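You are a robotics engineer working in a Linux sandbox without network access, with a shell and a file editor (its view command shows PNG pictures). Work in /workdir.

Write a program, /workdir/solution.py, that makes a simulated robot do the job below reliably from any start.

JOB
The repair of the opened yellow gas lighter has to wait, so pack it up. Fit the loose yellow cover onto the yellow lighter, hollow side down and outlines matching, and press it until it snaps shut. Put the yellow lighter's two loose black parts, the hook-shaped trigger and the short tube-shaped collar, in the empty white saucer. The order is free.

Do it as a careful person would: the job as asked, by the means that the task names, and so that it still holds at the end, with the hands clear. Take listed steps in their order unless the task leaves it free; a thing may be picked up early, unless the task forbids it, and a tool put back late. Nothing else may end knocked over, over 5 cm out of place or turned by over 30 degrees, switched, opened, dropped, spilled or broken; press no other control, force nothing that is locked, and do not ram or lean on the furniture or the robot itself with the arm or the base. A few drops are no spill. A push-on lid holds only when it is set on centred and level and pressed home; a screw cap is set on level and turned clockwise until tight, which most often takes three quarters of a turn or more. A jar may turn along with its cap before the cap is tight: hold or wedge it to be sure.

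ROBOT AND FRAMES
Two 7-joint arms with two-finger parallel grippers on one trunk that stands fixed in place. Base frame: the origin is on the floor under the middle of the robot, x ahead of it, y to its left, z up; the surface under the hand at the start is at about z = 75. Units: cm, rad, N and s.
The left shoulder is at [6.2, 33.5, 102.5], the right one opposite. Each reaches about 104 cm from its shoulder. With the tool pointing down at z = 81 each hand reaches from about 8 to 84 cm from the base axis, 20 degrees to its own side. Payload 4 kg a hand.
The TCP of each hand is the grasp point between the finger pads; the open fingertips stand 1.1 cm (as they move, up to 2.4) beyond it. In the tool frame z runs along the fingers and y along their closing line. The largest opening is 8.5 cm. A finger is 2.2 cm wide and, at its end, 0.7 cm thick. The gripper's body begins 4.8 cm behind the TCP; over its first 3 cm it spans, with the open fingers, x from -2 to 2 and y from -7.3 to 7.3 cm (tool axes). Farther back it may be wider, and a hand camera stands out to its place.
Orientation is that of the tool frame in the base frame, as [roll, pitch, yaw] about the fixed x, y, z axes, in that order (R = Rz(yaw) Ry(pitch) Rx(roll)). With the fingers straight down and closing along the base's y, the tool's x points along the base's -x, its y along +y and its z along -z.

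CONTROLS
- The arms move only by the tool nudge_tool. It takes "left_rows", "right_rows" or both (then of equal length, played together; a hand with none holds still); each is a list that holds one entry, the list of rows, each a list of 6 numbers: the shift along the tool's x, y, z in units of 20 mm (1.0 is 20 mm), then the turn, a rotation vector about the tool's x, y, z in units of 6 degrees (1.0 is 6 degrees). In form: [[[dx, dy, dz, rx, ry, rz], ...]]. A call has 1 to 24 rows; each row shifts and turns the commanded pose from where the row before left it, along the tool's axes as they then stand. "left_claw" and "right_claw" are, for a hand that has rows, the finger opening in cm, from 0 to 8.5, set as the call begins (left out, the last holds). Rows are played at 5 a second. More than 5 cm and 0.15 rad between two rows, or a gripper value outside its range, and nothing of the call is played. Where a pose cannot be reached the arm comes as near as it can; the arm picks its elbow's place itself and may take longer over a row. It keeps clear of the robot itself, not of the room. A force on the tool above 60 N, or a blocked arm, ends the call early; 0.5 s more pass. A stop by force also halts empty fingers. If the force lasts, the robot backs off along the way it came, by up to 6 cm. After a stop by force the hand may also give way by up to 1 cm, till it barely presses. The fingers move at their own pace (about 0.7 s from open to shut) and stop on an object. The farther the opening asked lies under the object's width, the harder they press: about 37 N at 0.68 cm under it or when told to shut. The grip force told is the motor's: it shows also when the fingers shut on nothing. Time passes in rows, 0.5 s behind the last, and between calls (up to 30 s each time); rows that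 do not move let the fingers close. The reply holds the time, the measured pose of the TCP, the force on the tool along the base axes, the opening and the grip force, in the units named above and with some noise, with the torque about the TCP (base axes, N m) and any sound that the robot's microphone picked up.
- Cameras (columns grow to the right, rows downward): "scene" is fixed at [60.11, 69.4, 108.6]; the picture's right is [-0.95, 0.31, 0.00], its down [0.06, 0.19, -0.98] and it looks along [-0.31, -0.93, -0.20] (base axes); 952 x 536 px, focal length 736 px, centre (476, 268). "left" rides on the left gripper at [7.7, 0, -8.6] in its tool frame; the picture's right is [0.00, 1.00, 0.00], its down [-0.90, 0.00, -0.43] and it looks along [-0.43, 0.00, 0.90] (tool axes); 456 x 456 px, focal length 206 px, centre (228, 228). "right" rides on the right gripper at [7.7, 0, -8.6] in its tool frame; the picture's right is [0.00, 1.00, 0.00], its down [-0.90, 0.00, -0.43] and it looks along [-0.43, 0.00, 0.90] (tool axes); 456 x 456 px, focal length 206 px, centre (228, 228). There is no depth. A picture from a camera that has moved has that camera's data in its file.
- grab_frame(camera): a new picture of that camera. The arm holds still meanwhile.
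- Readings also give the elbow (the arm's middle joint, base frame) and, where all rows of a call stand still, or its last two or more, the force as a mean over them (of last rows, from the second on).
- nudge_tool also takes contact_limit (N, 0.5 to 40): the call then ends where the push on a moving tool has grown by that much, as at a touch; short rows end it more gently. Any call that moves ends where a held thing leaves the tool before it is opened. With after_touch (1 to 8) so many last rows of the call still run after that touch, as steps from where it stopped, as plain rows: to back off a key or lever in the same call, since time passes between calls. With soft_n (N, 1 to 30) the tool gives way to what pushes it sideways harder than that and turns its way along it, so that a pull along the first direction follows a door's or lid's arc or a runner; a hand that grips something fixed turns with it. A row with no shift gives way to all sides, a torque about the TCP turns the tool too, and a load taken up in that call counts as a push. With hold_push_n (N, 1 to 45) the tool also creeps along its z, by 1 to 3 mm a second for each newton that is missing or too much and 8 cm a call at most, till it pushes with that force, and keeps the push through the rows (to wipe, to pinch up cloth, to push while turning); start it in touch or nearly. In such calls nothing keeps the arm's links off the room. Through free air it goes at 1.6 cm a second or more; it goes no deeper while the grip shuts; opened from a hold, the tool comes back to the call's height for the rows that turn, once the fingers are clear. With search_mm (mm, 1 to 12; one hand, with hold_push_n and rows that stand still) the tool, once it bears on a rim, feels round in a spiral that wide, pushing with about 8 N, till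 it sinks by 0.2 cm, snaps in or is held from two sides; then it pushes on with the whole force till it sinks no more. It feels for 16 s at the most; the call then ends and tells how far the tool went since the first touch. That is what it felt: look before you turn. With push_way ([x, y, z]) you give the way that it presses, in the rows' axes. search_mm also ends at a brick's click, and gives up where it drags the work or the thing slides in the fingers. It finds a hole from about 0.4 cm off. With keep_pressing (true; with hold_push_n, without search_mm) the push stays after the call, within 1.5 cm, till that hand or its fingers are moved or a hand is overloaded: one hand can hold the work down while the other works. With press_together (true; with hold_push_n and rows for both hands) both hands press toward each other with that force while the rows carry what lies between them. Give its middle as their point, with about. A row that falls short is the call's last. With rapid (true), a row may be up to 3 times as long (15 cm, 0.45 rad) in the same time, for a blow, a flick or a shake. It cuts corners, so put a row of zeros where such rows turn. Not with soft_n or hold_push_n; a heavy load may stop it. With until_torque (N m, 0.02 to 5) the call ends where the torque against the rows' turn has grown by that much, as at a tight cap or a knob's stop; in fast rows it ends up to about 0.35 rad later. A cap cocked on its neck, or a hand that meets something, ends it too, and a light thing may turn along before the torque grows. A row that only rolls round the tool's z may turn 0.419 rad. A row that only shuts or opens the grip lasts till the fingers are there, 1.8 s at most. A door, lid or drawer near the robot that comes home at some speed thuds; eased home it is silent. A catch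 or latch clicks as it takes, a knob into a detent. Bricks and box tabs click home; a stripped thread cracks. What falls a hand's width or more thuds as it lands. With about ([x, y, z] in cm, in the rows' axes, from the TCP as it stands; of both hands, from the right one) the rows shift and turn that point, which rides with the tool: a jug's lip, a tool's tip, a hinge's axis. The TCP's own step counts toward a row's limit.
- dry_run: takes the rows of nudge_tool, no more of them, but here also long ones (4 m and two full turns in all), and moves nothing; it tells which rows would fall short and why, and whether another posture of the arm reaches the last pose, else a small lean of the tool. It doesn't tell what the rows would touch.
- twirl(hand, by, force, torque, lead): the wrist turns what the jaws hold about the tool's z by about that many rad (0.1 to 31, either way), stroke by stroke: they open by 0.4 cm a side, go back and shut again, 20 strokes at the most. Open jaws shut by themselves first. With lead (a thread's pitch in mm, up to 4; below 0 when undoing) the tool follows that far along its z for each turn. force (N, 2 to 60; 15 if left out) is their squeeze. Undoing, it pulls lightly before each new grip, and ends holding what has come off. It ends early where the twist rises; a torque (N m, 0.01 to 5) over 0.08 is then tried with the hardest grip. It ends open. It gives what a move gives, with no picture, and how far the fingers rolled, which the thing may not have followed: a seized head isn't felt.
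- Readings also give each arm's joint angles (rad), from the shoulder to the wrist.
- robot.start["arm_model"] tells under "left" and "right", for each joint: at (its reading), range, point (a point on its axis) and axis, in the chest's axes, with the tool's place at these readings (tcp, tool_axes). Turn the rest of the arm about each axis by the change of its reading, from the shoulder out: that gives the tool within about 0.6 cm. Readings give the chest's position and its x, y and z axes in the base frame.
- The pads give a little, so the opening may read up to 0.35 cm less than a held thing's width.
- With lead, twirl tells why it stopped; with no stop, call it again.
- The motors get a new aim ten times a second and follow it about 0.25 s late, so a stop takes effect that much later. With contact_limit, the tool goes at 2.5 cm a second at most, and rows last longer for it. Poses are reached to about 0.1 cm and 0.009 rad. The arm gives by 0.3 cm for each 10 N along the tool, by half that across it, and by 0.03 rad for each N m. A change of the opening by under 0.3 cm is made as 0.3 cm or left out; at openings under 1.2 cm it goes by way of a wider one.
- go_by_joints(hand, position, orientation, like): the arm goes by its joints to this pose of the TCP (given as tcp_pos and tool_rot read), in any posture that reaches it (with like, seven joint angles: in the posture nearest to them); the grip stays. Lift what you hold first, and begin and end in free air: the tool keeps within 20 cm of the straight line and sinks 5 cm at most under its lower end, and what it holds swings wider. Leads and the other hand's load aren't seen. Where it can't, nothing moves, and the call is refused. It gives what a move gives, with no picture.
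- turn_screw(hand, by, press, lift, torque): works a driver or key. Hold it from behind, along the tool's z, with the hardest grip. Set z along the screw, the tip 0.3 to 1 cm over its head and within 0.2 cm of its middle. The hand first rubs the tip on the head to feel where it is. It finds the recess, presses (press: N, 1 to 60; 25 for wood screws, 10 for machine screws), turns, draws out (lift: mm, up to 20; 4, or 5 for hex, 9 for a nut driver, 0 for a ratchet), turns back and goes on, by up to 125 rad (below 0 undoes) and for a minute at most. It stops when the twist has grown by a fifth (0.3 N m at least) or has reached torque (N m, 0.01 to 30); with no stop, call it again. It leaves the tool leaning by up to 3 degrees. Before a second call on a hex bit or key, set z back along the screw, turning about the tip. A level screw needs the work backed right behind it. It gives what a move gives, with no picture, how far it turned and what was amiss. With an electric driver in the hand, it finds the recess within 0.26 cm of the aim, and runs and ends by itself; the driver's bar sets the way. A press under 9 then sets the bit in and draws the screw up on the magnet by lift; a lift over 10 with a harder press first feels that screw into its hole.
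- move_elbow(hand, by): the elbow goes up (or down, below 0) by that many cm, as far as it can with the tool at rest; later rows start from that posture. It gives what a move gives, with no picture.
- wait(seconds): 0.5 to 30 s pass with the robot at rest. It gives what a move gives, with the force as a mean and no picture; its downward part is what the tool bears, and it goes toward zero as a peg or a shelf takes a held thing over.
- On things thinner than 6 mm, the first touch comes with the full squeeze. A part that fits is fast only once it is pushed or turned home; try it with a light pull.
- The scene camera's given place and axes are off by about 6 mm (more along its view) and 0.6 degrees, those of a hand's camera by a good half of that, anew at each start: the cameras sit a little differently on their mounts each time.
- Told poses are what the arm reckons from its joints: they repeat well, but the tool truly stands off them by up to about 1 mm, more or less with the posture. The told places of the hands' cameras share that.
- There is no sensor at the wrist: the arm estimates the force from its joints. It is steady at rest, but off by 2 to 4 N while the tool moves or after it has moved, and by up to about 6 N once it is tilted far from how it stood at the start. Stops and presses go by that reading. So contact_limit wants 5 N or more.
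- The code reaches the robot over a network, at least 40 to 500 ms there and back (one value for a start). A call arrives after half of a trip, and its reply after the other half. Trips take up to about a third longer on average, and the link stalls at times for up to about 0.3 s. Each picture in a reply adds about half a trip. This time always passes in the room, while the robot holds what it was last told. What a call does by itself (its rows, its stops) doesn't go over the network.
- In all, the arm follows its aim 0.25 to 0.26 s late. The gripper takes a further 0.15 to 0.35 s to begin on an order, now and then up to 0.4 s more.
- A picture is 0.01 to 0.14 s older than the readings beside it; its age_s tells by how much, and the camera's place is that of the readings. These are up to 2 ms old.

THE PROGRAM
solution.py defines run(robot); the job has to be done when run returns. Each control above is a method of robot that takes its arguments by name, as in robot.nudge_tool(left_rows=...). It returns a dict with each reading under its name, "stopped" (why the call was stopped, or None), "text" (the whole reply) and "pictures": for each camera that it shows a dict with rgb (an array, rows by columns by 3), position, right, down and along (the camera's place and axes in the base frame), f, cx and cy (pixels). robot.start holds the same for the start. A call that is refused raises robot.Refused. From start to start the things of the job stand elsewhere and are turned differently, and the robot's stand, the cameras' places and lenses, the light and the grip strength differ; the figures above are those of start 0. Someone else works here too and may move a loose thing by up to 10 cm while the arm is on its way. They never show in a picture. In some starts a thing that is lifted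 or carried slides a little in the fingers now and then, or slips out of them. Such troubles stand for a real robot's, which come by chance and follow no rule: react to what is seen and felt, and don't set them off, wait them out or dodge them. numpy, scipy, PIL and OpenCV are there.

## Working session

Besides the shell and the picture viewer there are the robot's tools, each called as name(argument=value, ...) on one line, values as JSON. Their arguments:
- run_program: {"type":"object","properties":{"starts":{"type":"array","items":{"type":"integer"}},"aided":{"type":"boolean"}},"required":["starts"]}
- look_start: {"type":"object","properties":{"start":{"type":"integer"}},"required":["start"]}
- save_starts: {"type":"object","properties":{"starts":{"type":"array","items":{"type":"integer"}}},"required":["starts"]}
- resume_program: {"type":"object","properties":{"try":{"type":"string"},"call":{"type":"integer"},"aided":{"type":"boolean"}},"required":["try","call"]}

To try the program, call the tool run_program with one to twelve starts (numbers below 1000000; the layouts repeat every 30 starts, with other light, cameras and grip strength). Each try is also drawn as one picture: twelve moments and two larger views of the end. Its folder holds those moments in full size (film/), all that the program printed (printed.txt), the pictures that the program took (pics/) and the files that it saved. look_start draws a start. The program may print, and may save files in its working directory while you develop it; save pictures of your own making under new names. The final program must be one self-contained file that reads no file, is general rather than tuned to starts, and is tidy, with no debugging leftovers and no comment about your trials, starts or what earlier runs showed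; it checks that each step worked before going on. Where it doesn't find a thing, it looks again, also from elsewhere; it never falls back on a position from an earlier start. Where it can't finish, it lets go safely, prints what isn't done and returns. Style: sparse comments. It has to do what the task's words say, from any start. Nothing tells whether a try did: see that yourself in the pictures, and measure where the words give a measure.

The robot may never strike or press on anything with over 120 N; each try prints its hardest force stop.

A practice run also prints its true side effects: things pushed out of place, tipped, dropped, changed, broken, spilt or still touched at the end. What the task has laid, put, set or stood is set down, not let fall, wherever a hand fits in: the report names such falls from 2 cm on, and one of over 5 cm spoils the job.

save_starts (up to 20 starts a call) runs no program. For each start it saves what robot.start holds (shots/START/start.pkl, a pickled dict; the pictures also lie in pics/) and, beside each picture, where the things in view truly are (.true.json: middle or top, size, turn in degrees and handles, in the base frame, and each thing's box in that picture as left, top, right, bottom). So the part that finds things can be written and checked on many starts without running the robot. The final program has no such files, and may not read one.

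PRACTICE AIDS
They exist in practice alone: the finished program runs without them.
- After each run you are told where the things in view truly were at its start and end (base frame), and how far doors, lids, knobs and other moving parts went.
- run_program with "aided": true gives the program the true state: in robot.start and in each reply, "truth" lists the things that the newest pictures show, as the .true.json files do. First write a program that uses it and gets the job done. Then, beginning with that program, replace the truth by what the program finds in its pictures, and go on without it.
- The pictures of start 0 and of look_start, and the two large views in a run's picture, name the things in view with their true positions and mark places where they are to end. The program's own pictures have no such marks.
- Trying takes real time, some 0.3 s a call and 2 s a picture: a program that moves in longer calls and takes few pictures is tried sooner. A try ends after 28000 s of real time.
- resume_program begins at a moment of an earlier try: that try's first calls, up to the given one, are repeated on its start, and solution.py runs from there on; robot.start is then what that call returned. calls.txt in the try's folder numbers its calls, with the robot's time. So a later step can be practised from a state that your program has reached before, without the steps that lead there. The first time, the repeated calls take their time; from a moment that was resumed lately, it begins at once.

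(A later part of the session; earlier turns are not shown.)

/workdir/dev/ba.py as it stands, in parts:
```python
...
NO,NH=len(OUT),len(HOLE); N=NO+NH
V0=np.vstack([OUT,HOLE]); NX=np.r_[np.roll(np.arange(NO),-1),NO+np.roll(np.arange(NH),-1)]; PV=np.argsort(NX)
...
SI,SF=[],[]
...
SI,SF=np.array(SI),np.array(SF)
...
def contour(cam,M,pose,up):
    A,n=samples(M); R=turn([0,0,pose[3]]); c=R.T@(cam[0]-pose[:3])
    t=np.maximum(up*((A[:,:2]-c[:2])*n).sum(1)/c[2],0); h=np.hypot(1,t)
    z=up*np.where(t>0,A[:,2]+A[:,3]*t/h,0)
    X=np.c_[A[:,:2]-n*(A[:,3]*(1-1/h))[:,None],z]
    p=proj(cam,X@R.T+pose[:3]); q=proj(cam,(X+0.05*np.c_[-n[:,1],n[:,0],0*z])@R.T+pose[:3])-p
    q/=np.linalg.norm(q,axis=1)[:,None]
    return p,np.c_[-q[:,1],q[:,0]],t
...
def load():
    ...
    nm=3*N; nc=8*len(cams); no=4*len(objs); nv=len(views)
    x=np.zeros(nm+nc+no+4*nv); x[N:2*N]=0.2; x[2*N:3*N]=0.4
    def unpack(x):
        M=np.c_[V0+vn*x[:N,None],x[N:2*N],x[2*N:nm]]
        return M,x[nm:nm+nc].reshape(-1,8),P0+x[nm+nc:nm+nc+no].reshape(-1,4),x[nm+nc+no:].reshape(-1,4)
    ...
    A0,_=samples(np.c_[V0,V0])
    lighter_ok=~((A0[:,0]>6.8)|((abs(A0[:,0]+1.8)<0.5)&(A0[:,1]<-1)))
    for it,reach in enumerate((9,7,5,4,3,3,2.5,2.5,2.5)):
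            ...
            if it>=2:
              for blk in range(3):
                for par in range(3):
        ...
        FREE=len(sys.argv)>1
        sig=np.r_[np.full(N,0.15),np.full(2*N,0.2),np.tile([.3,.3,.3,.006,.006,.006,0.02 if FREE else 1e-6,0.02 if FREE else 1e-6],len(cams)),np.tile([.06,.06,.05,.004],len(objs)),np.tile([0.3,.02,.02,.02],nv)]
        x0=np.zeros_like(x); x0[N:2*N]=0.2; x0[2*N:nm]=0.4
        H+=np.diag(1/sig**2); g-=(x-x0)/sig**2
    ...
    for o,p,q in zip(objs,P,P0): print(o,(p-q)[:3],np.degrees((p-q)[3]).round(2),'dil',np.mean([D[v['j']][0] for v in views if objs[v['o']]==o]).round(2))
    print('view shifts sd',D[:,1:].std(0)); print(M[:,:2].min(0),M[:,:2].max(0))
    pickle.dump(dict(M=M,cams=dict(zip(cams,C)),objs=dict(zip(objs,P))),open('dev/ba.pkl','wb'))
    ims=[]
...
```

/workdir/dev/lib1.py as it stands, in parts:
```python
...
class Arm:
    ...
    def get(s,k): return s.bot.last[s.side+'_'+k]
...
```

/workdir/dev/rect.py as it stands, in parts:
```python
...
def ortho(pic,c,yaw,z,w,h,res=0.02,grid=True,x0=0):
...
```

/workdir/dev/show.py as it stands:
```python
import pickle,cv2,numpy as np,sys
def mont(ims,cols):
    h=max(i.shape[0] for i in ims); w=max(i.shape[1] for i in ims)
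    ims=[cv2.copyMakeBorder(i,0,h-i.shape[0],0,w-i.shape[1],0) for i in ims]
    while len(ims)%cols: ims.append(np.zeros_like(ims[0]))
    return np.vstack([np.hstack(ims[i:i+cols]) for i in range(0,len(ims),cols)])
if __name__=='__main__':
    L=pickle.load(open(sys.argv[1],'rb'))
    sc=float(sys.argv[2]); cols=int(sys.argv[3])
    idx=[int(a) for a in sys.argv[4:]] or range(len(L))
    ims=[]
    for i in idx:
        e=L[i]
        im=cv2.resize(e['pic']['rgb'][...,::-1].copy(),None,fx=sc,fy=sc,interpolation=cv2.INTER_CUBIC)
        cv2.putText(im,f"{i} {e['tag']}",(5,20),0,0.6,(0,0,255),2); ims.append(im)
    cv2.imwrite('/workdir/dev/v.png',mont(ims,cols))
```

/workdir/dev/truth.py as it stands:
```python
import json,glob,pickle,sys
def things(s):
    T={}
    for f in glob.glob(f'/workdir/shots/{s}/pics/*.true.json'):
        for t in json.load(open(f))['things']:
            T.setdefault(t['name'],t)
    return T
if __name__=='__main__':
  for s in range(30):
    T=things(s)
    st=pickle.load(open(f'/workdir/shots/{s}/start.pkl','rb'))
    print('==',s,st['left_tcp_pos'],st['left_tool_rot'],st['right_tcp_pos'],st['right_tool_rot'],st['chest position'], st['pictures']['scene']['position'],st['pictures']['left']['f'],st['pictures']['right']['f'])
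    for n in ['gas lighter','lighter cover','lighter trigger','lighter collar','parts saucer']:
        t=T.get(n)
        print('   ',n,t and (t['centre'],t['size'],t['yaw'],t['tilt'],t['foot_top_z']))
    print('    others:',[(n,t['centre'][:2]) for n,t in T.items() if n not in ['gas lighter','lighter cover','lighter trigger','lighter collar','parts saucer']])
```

View /workdir/dev/v.png

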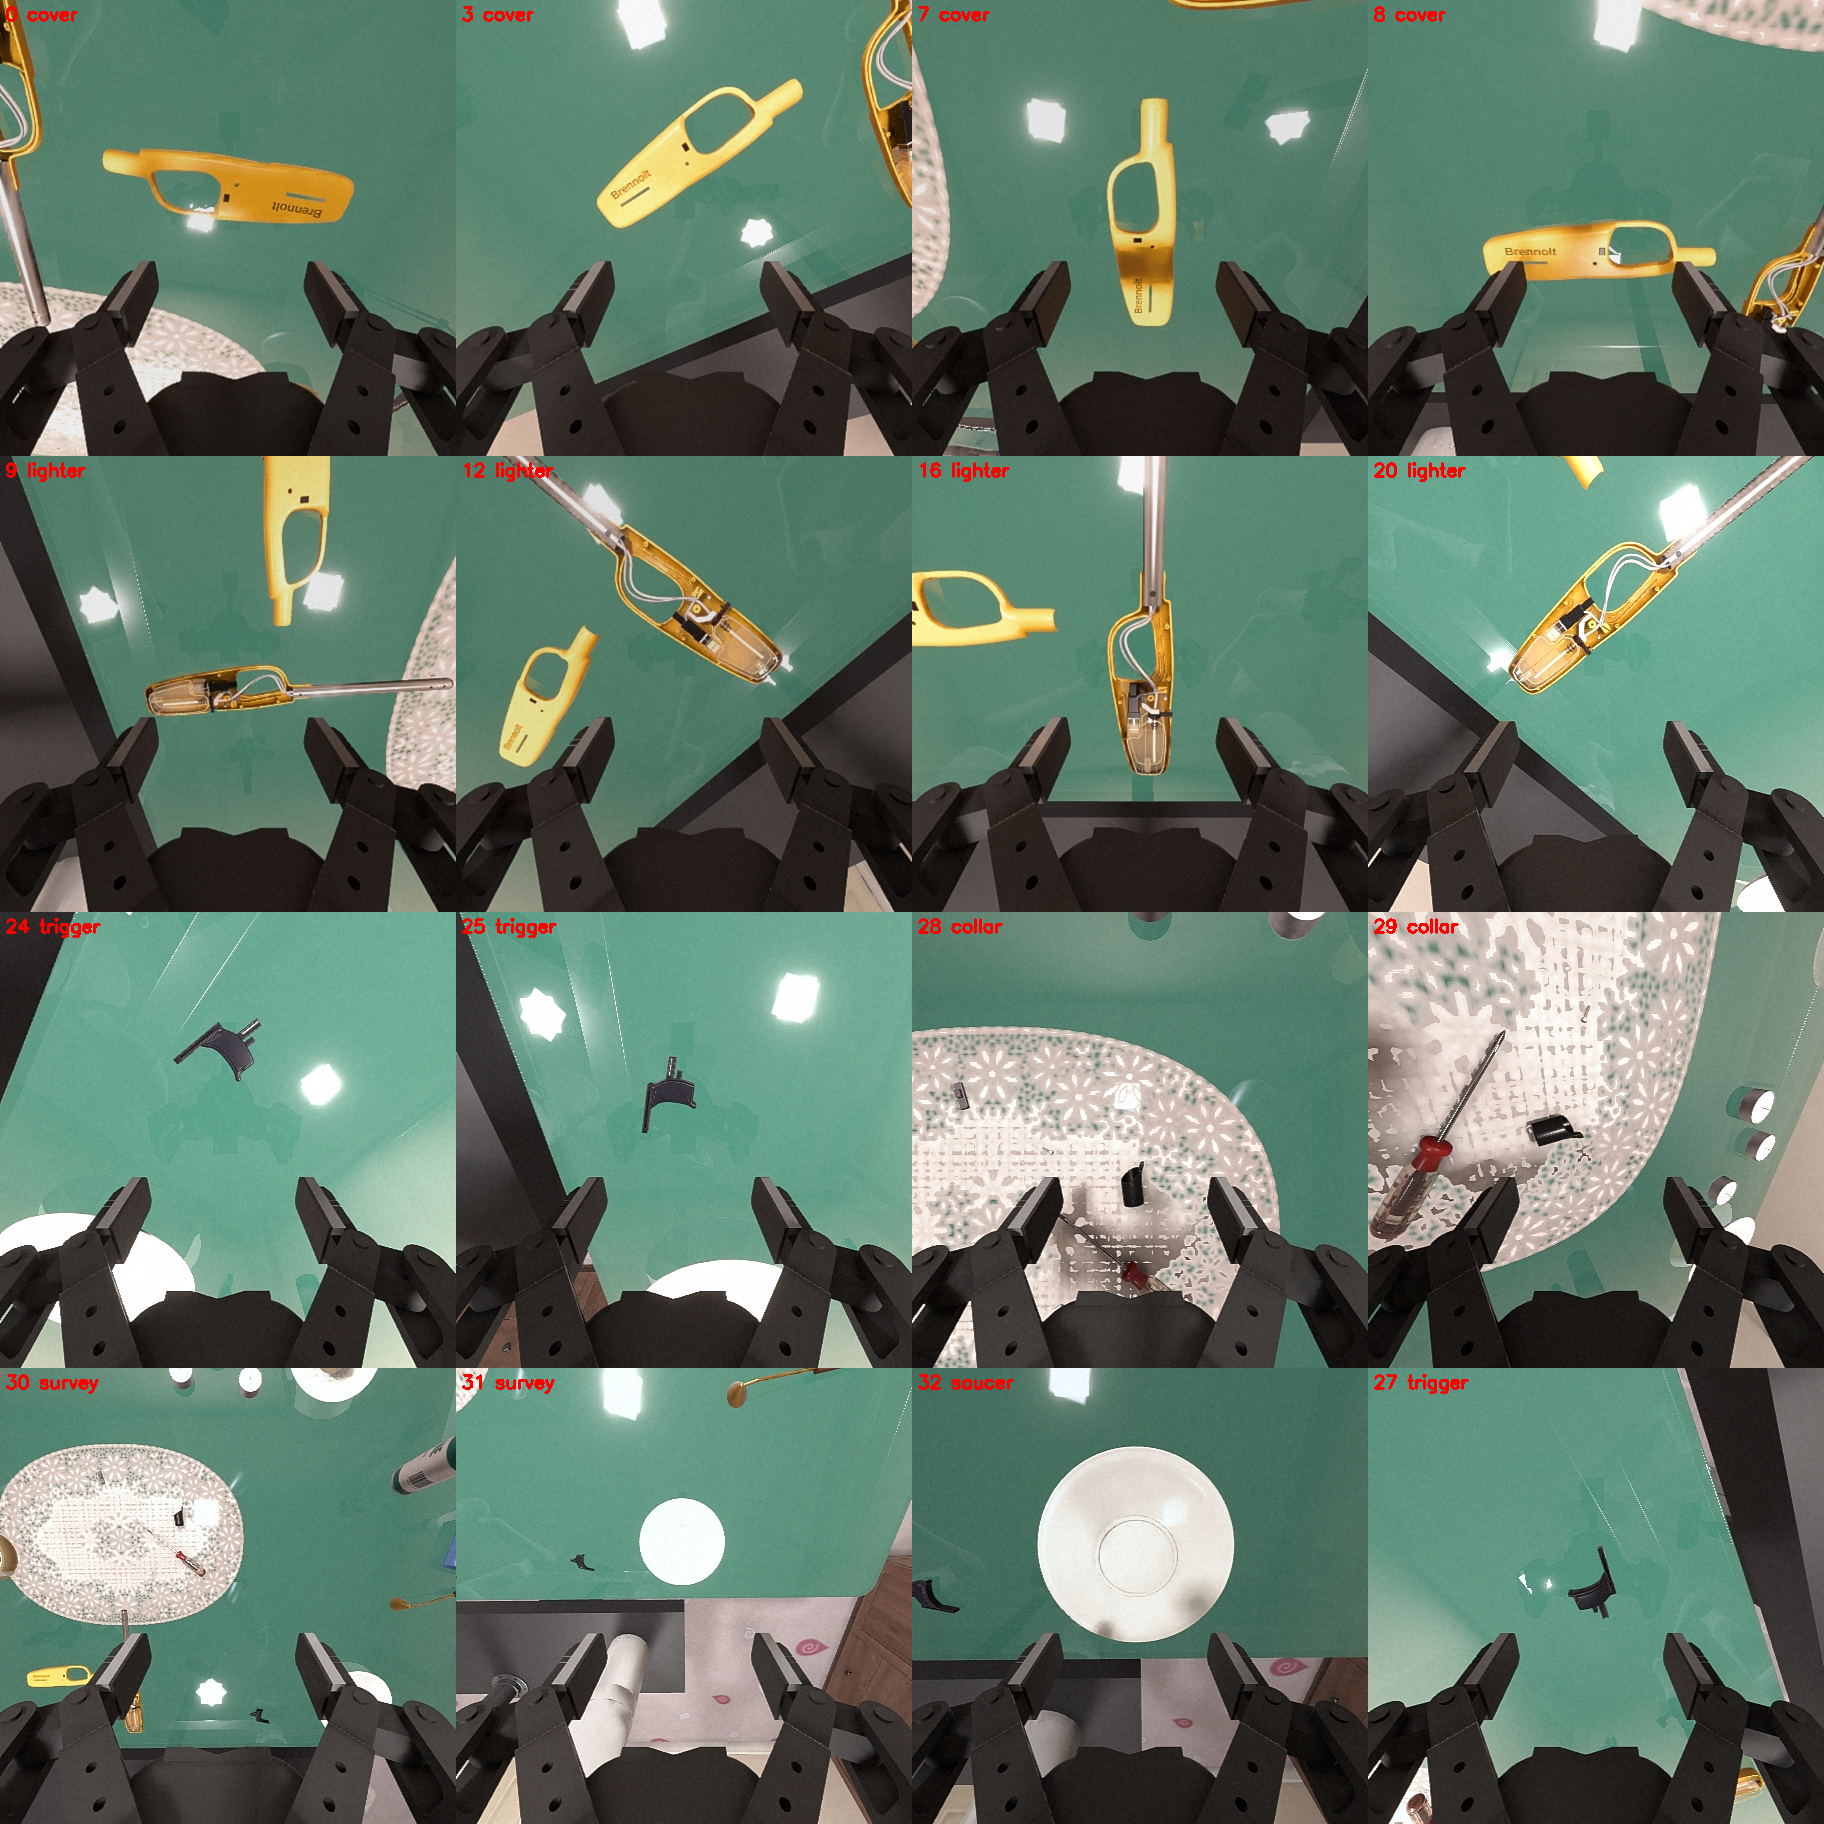

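View /workdir/start0/pics/000_scene.png

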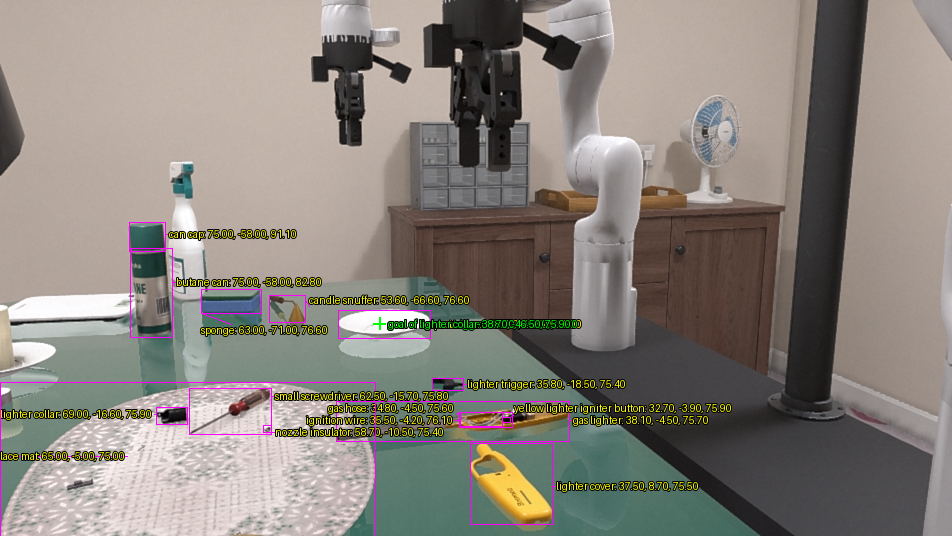

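```bash
cd /workdir; cp dev/ba.py dev/ba2.py; python3 - <<'E'
s=open('dev/ba2.py').read()
s=s.replace("z=up*np.where(t>0,A[:,2]+A[:,3]*t/h,0)","z=up*np.where(t>0,A[:,2]+A[:,3]*t/h,A[:,4])")
s=s.replace("nm=3*N;","nm=4*N;")
s=s.replace("M=np.c_[V0+vn*x[:N,None],x[N:2*N],x[2*N:nm]]","M=np.c_[V0+vn*x[:N,None],x[N:2*N],x[2*N:3*N],x[3*N:nm]]")
s=s.replace("for blk in range(3):","for blk in range(4):")
s=s.replace("np.full(2*N,0.2),np.tile","np.full(2*N,0.2),np.where(CUT,0.3,0.01),np.tile")
s=s.replace("x0[2*N:nm]=0.4","x0[2*N:3*N]=0.4; x0[3*N:nm]=C0")
s=s.replace("x[2*N:3*N]=0.4\n","x[2*N:3*N]=0.4\n    CUT=(np.arange(N)>=NO)|(V0[:,0]>7.5); C0=np.where((np.arange(N)>=NO)&((V0[:,0]<1.2)&(V0[:,1]<1.3)|(V0[:,1]<-0.4)),0.4,0); C0[20]=0.6; x[3*N:nm]=C0\n",1)
s=s.replace("lighter_ok=~((A0[:,0]>6.8)|","lighter_ok=~((A0[:,0]>6.8)|((SI>=NO)&((A0[:,0]<1.2)|(A0[:,1]<0.3)))|")
s=s.replace("dev/ba.pkl","dev/ba2.pkl")
s=s.replace("print('view shifts","print(M.round(2)); print('view shifts")
open('dev/ba2.py','w').write(s)
E
time python3 dev/ba2.py
```

```text
0 22274 2.257
1 22482 0.41
2 22493 0.369
3 22468 0.132
4 22471 0.129
5 22477 0.123
6 22477 0.118
7 22477 0.117
8 22475 0.116
(1, 'left') [ 0.15  -0.041 -0.393] [ 0.292 -0.025 -0.248] [-0. -0.]
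(1, 'right') [-0.09  -0.176 -0.256] [ 0.551  0.036 -0.127] [-0. -0.]
(4, 'left') [-0.203  0.223  0.246] [ 0.687 -0.018 -0.037] [-0.  0.]
(4, 'right') [ 0.28  -0.006  0.068] [ 0.24  -0.037  0.084] [-0. -0.]
(5, 'left') [ 0.004 -0.205  0.398] [ 0.115 -0.108 -0.351] [ 0. -0.]
(5, 'right') [-0.223  0.06  -0.08 ] [ 0.264 -0.072  0.057] [ 0. -0.]
(12, 'left') [-0.201 -0.017  0.361] [ 0.216  0.122 -0.102] [-0. -0.]
(12, 'right') [-0.281  0.483 -0.738] [ 0.155 -0.059 -0.127] [ 0. -0.]
(16, 'left') [ 0.364  0.262 -0.463] [ 0.426  0.161 -0.04 ] [-0.  0.]
(16, 'right') [-0.216 -0.098 -0.106] [ 0.368 -0.195 -0.304] [ 0. -0.]
(28, 'left') [ 0.085 -0.004  0.077] [-0.115  0.322 -0.163] [-0.  0.]
(28, 'right') [0.072 0.038 0.22 ] [ 0.094 -0.092  0.085] [ 0. -0.]
(1, 'cover', 'left') [0.065 0.115 0.022] 0.06 dil -0.03
(1, 'lighter', 'left') [ 0.007  0.026 -0.03 ] -0.02 dil -0.05
(1, 'lighter', 'right') [-0.005 -0.098 -0.004] -0.01 dil -0.06
(4, 'cover', 'left') [-0.049  0.085  0.034] -0.02 dil 0.16
(4, 'lighter', 'left') [-0.119  0.013 -0.029] -0.1 dil -0.06
(4, 'lighter', 'right') [-0.022 -0.029  0.001] 0.09 dil 0.02
(5, 'cover', 'left') [0.018 0.021 0.032] -0.02 dil 0.14
(5, 'lighter', 'left') [-0.067 -0.051 -0.018] -0.01 dil 0.02
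(5, 'lighter', 'right') [-0.022 -0.12  -0.002] -0.01 dil -0.1
(12, 'cover', 'left') [0.065 0.001 0.031] -0.05 dil 0.13
(12, 'lighter', 'left') [-0.002 -0.064 -0.024] -0.12 dil 0.05
(12, 'lighter', 'right') [-0.052 -0.142 -0.025] -0.01 dil 0.03
(16, 'cover', 'left') [0.155 0.018 0.025] 0.05 dil 0.21
(16, 'lighter', 'left') [ 0.085 -0.066 -0.039] -0.03 dil 0.09
(16, 'lighter', 'right') [-0.157 -0.114 -0.002] -0.03 dil -0.02
(28, 'cover', 'left') [-0.089  0.013  0.032] 0.04 dil 0.04
(28, 'lighter', 'left') [-0.146 -0.052 -0.029] -0.03 dil 0.02
(28, 'lighter', 'right') [-0.057  0.051  0.005] -0.08 dil -0.03
[[-7.77 -0.89  0.31  0.49  0.  ]
 [-7.74 -1.45  0.31  0.49  0.  ]
 [-7.49 -1.9   0.3   0.49  0.  ]
 [-6.91 -2.12  0.31  0.48  0.  ]
 [-6.   -2.19  0.29  0.48  0.  ]
 [-5.   -2.21  0.27  0.49  0.  ]
 [-4.   -2.2   0.27  0.5   0.  ]
 [-3.   -2.16  0.27  0.51  0.  ]
 [-2.   -2.07  0.28  0.52  0.  ]
 [-1.   -1.99  0.27  0.53  0.  ]
 [ 0.   -2.01  0.27  0.54  0.  ]
 [ 1.   -2.01  0.28  0.53  0.  ]
 [ 2.   -1.96  0.28  0.52  0.  ]
 [ 2.99 -1.86  0.3   0.51  0.  ]
 [ 3.99 -1.76  0.3   0.49  0.01]
 [ 4.99 -1.62  0.15  0.46  0.  ]
 [ 5.81 -1.51  0.02  0.43  0.  ]
 [ 5.96 -1.19  0.    0.43  0.  ]
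 [ 6.9  -1.17  0.    0.44  0.  ]
 [ 7.82 -1.15  0.08  0.46  0.  ]
 [ 8.08 -0.5   0.15  0.47  0.6 ]
 [ 7.87  0.18  0.11  0.44  0.  ]
 [ 6.9   0.24  0.07  0.41  0.  ]
 [ 5.53  0.25  0.09  0.39  0.  ]
 [ 5.29  0.41  0.11  0.37  0.  ]
 [ 5.08  0.96  0.12  0.35  0.01]
 [ 4.77  1.51  0.14  0.33  0.02]
 [ 4.35  1.88  0.17  0.32  0.01]
 [ 3.85  2.12  0.19  0.32  0.02]
 [ 3.2   2.25  0.19  0.33  0.01]
 [ 2.2   2.25  0.18  0.34  0.02]
 [ 1.2   2.2   0.23  0.37  0.01]
 [-0.    2.09  0.32  0.42  0.  ]
 [-1.    1.98  0.31  0.44  0.  ]
 [-2.    1.87  0.3   0.45  0.  ]
 [-3.    1.76  0.29  0.46  0.  ]
 [-4.01  1.61  0.29  0.46  0.  ]
 [-5.01  1.44  0.3   0.46  0.  ]
 [-6.01  1.24  0.31  0.46  0.  ]
 [-6.96  1.01  0.32  0.46  0.  ]
 [-7.49  0.8   0.31  0.47  0.  ]
 [-7.72  0.33  0.31  0.47  0.  ]
 [-7.74 -0.21  0.32  0.48  0.  ]
 [ 0.66  0.3   0.59  0.44  0.49]
 [ 0.7   1.    0.52  0.43  0.53]
 [ 0.85  1.6   0.38  0.41  0.43]
 [ 1.09  1.87  0.22  0.38  0.  ]
 [ 2.    1.91  0.16  0.38  0.  ]
 [ 3.    1.93  0.15  0.37  0.  ]
 [ 3.69  1.81  0.15  0.36  0.  ]
 [ 4.17  1.56  0.13  0.34  0.01]
 [ 4.54  1.15  0.08  0.31  0.01]
 [ 4.82  0.51  0.12  0.32  0.06]
 [ 4.92 -0.06  0.23  0.34  0.1 ]
 [ 4.75 -0.41  0.33  0.36  0.47]
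 [ 4.21 -0.56  0.43  0.38  0.48]
 [ 3.   -0.74  0.5   0.4   0.46]
 [ 2.   -0.86  0.54  0.41  0.47]
 [ 1.44 -0.81  0.58  0.42  0.5 ]
 [ 0.94 -0.56  0.6   0.43  0.45]
 [ 0.69 -0.15  0.6   0.44  0.49]]
view shifts sd [0.014 0.014 0.01 ]
[-7.774 -2.212] [8.079 2.251]
real	0m16.769s
user	0m26.439s
sys	0m0.788s
```

View /workdir/dev/v.png

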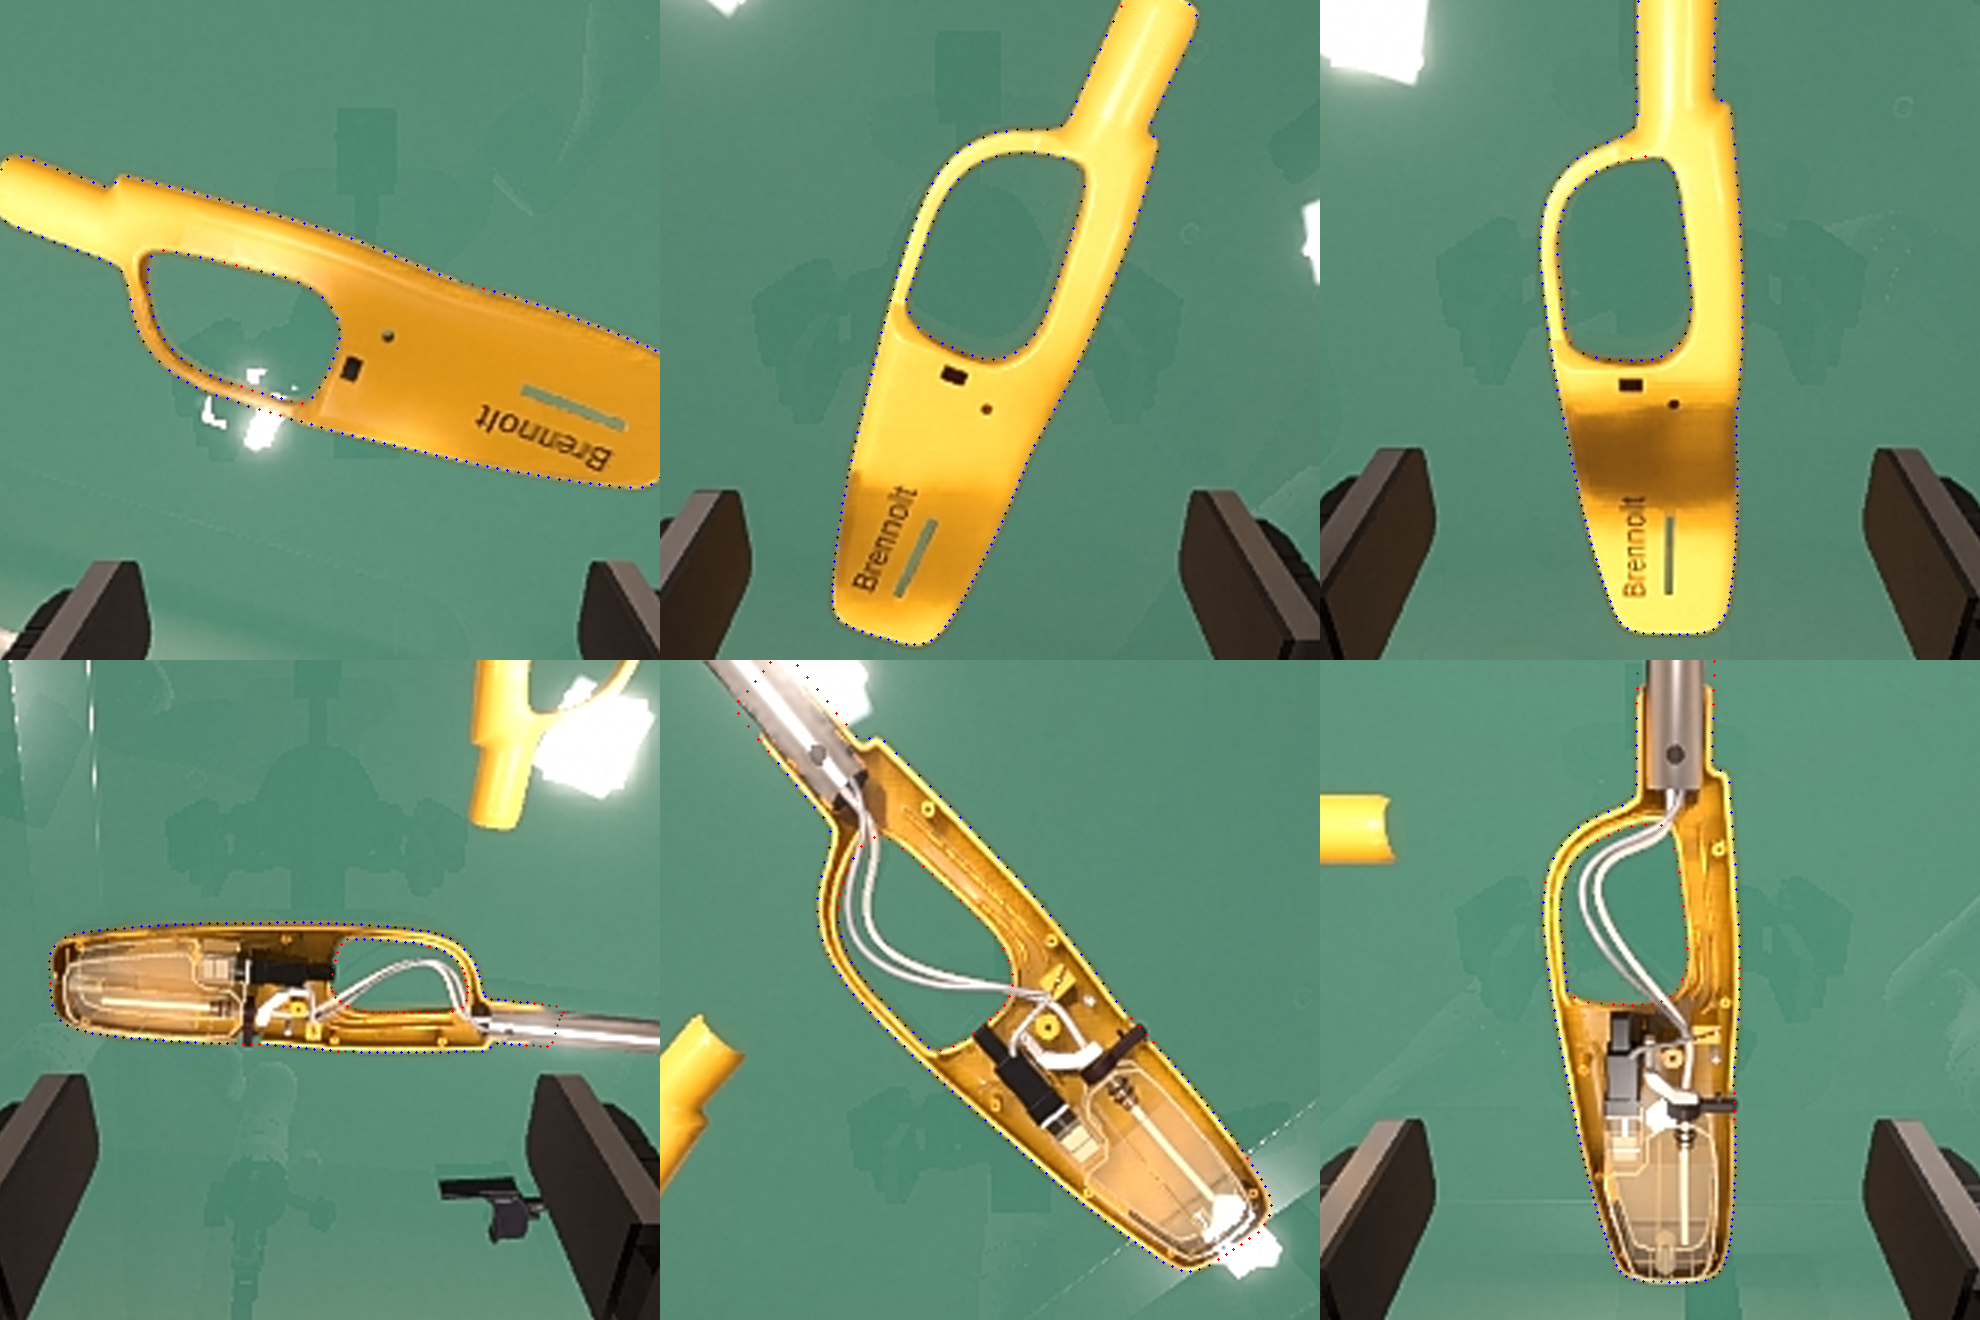

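```bash
cd /workdir; python3 - <<'E'
import pickle,cv2,numpy as np,sys
sys.path.insert(0,'dev')
from show import mont
ims=[]
for f in ('runs/004_start0/log.pkl','runs/005_start4/log.pkl'):
    L=pickle.load(open(f,'rb'))
    for i,e in enumerate(L): print(f,i,e['tag'],e.get('hand'),e['last'].get('left_opening') if 'last' in e else None, e['last'].get('left_tcp_pos') if 'last' in e else None)
E
python3 dev/show.py runs/005_start4/log.pkl 1 4
```

```text
runs/004_start0/log.pkl 0 table8.5 left 8.51 [30.48, 20.67, 76.07]
runs/004_start0/log.pkl 1 table4 left 4.05 [30.47, 20.71, 77.25]
runs/004_start0/log.pkl 2 table0 left 0.0 [30.59, 20.69, 77.39]
runs/005_start4/log.pkl 0 above left 5.63 [37.57, 13.37, 82.06]
runs/005_start4/log.pkl 1 at left 5.63 [37.56, 13.31, 77.33]
runs/005_start4/log.pkl 2 gripped left 4.19 [37.5, 13.29, 77.39]
runs/005_start4/log.pkl 3 lifted left 4.19 [37.55, 13.29, 81.06]
runs/005_start4/log.pkl 4 over left 4.19 [32.82, 0.6, 80.98]
runs/005_start4/log.pkl 5 near left 4.19 [32.9, 0.59, 79.01]
runs/005_start4/log.pkl 6 touch left 4.19 [32.86, 0.56, 78.46]
runs/005_start4/log.pkl 7 press8 left 4.19 [32.9, 0.55, 78.44]
runs/005_start4/log.pkl 8 press14 left 4.19 [32.89, 0.53, 78.42]
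runs/005_start4/log.pkl 9 press20 left 4.19 [32.85, 0.56, 78.3]
runs/005_start4/log.pkl 10 done left 5.7 [32.85, 0.57, 81.14]
```

View /workdir/dev/v.png

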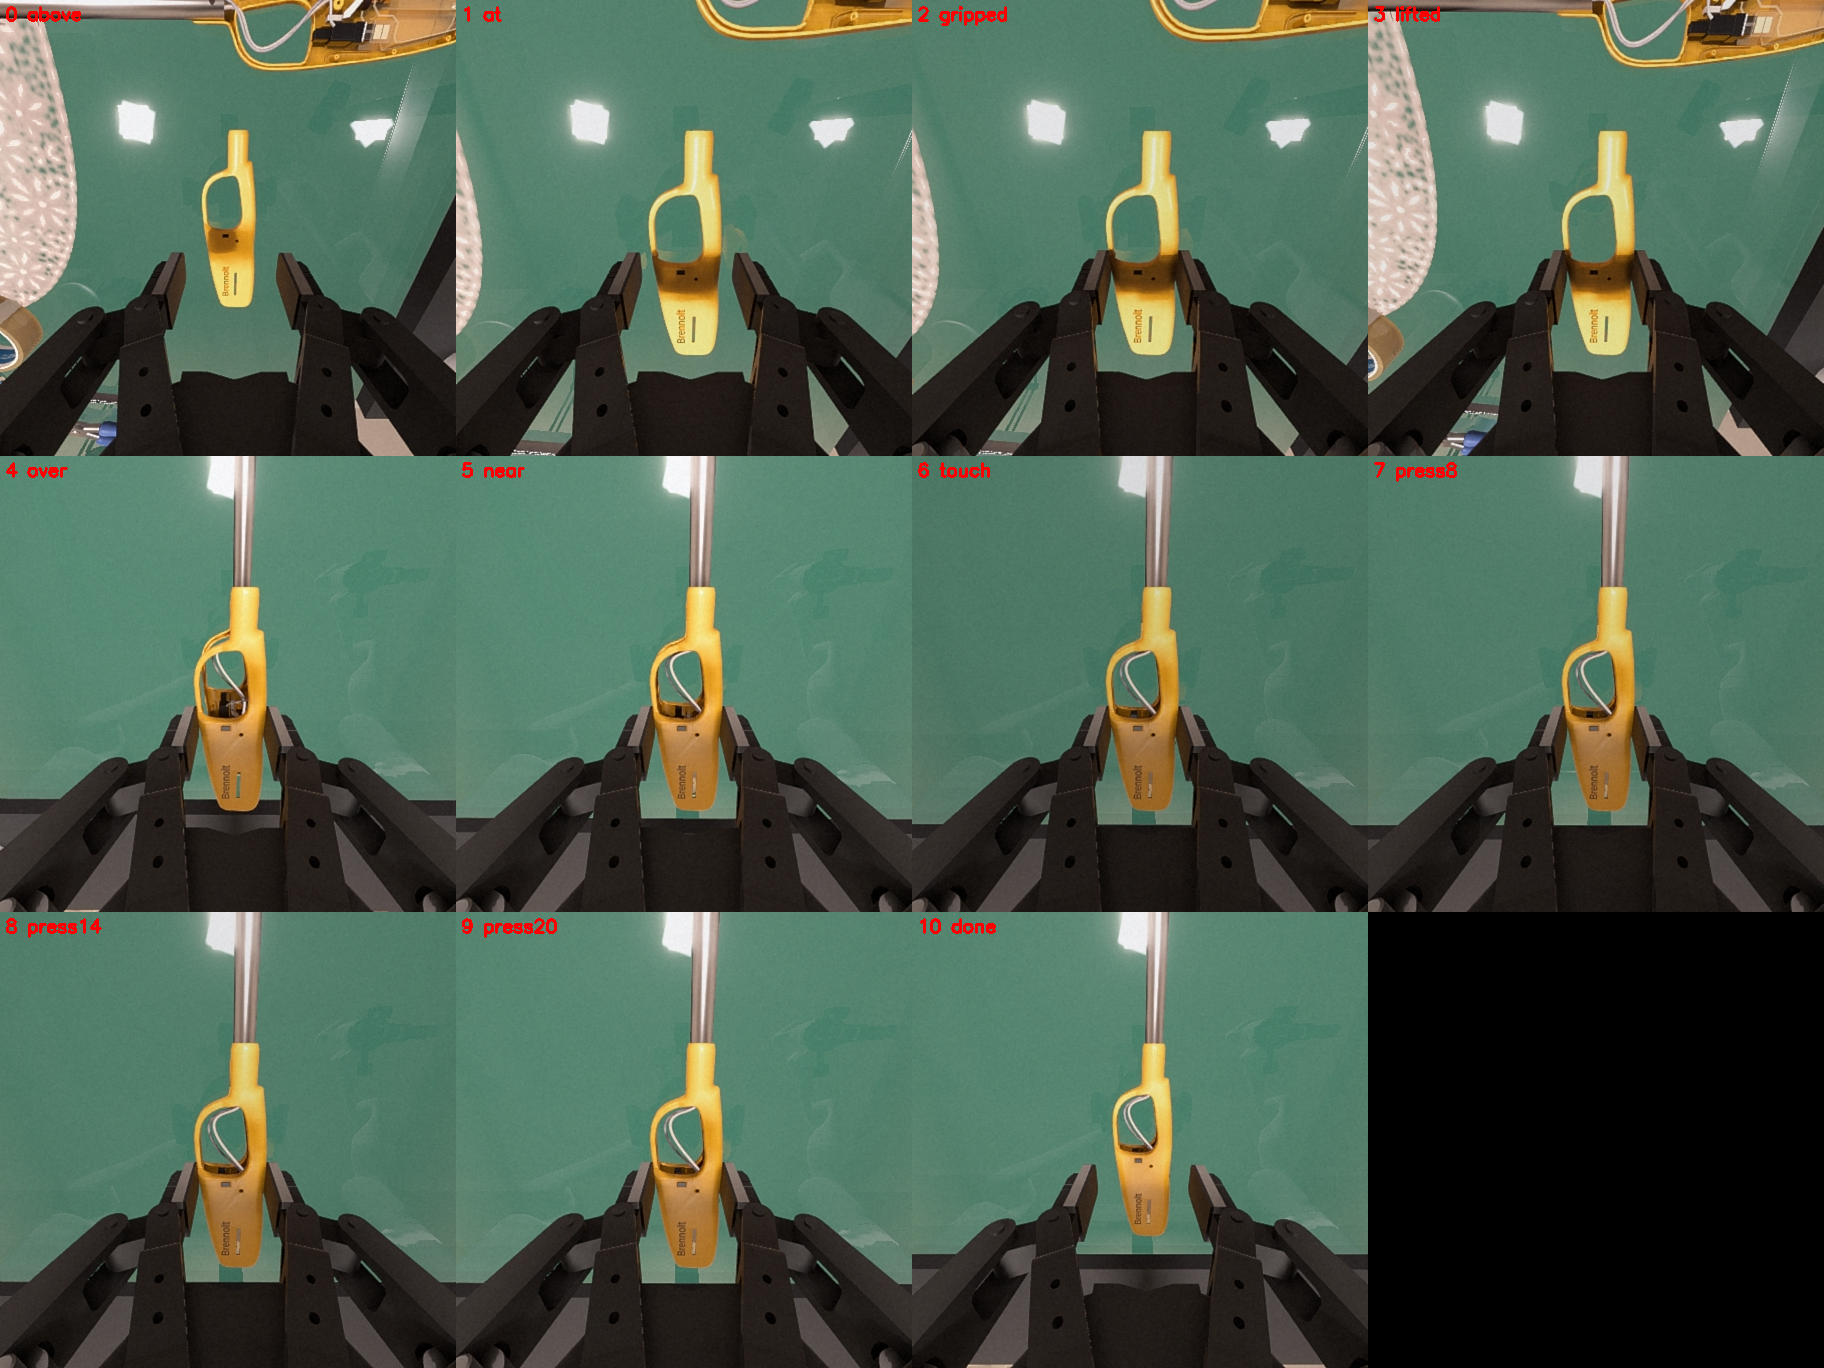

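```bash
cd /workdir; python3 - <<'E'
import pickle,cv2,numpy as np,sys
sys.path.insert(0,'dev')
from truth import things
from rect import *
st=pickle.load(open('shots/0/start.pkl','rb'))
m=st['arm_model']['left']; print(m if not isinstance(m,dict) else {k:(v if k!='joints' else [j['range'] for j in v]) for k,v in m.items()})
import collections
D=collections.defaultdict(list)
for s in range(30):
    for n,t in things(s).items(): D[n].append([*t['centre'][:2],*t['size'],t['foot_top_z'][1]])
for n,v in D.items():
    v=np.array(v); print(f"{n:32s} n{len(v):2d} x {v[:,0].min():.0f}..{v[:,0].max():.0f} y {v[:,1].min():.0f}..{v[:,1].max():.0f} size {v[0,2:5]} top {v[:,5].max():.1f}")
for s in range(30):
    T=things(s); f=lambda n: '(%.0f,%.0f,%d)'%(*T[n]['centre'][:2],T[n]['yaw']) if n in T else '-'
    print(s,*[f(n) for n in ['gas lighter','lighter cover','lighter trigger','lighter collar','parts saucer']])
ims=[]
for s in (1,4,5,12,16,28):
    L=pickle.load(open(f'runs/008_start{s}/log.pkl','rb'))
    for i,n,z in ((25,'lighter trigger',75.4),(26,'lighter trigger',75.4),(28,'lighter collar',75.9),(29,'lighter collar',75.9)):
        t=[t for t in L[i]['truth'] if t['name']==n]
        if t: ims.append(ortho(L[i]['pic'],t[0]['centre'],np.radians(t[0]['yaw']),z,6,6,res=0.025))
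cv2.imwrite('dev/v.png',mont(ims,8))
E
```

```text
{'at': [0.46722, 0.35395, -0.43965, 1.42471, 0.15027, 1.39399, 2.23524], 'range': [[-3.05433, 3.05433], [-2.19911, 2.19911], [-3.05433, 3.05433], [0.03491, 2.53073], [-3.05433, 3.05433], [-2.04204, 2.04204], [-3.05433, 3.05433]], 'point': [[6.0, 33.0, -12.84], [6.24, 33.48, 0.0], [13.04, 30.77, 19.73], [19.06, 27.08, 39.56], [31.19, 10.49, 36.04], [37.58, 2.25, 34.19], [37.59, 2.21, 17.45]], 'axis': [[0.0, 0.0, -1.0], [0.4503, 0.8929, 0.0], [0.3094, -0.1561, 0.938], [0.764, 0.6281, -0.1475], [0.6052, -0.7769, -0.1738], [0.7889, 0.6145, -0.0001], [0.0012, -0.0018, -1.0]], 'slides': [False, False, False, False, False, False, False], 'tcp': [37.61, 2.18, 3.24], 'tool_axes': [[-1.0, 0.0027, -0.0012], [0.0027, 1.0, -0.0018], [0.0012, -0.0018, -1.0]]}Traceback (most recent call last):
  File "<stdin>", line 10, in <module>
KeyError: 'size'
```

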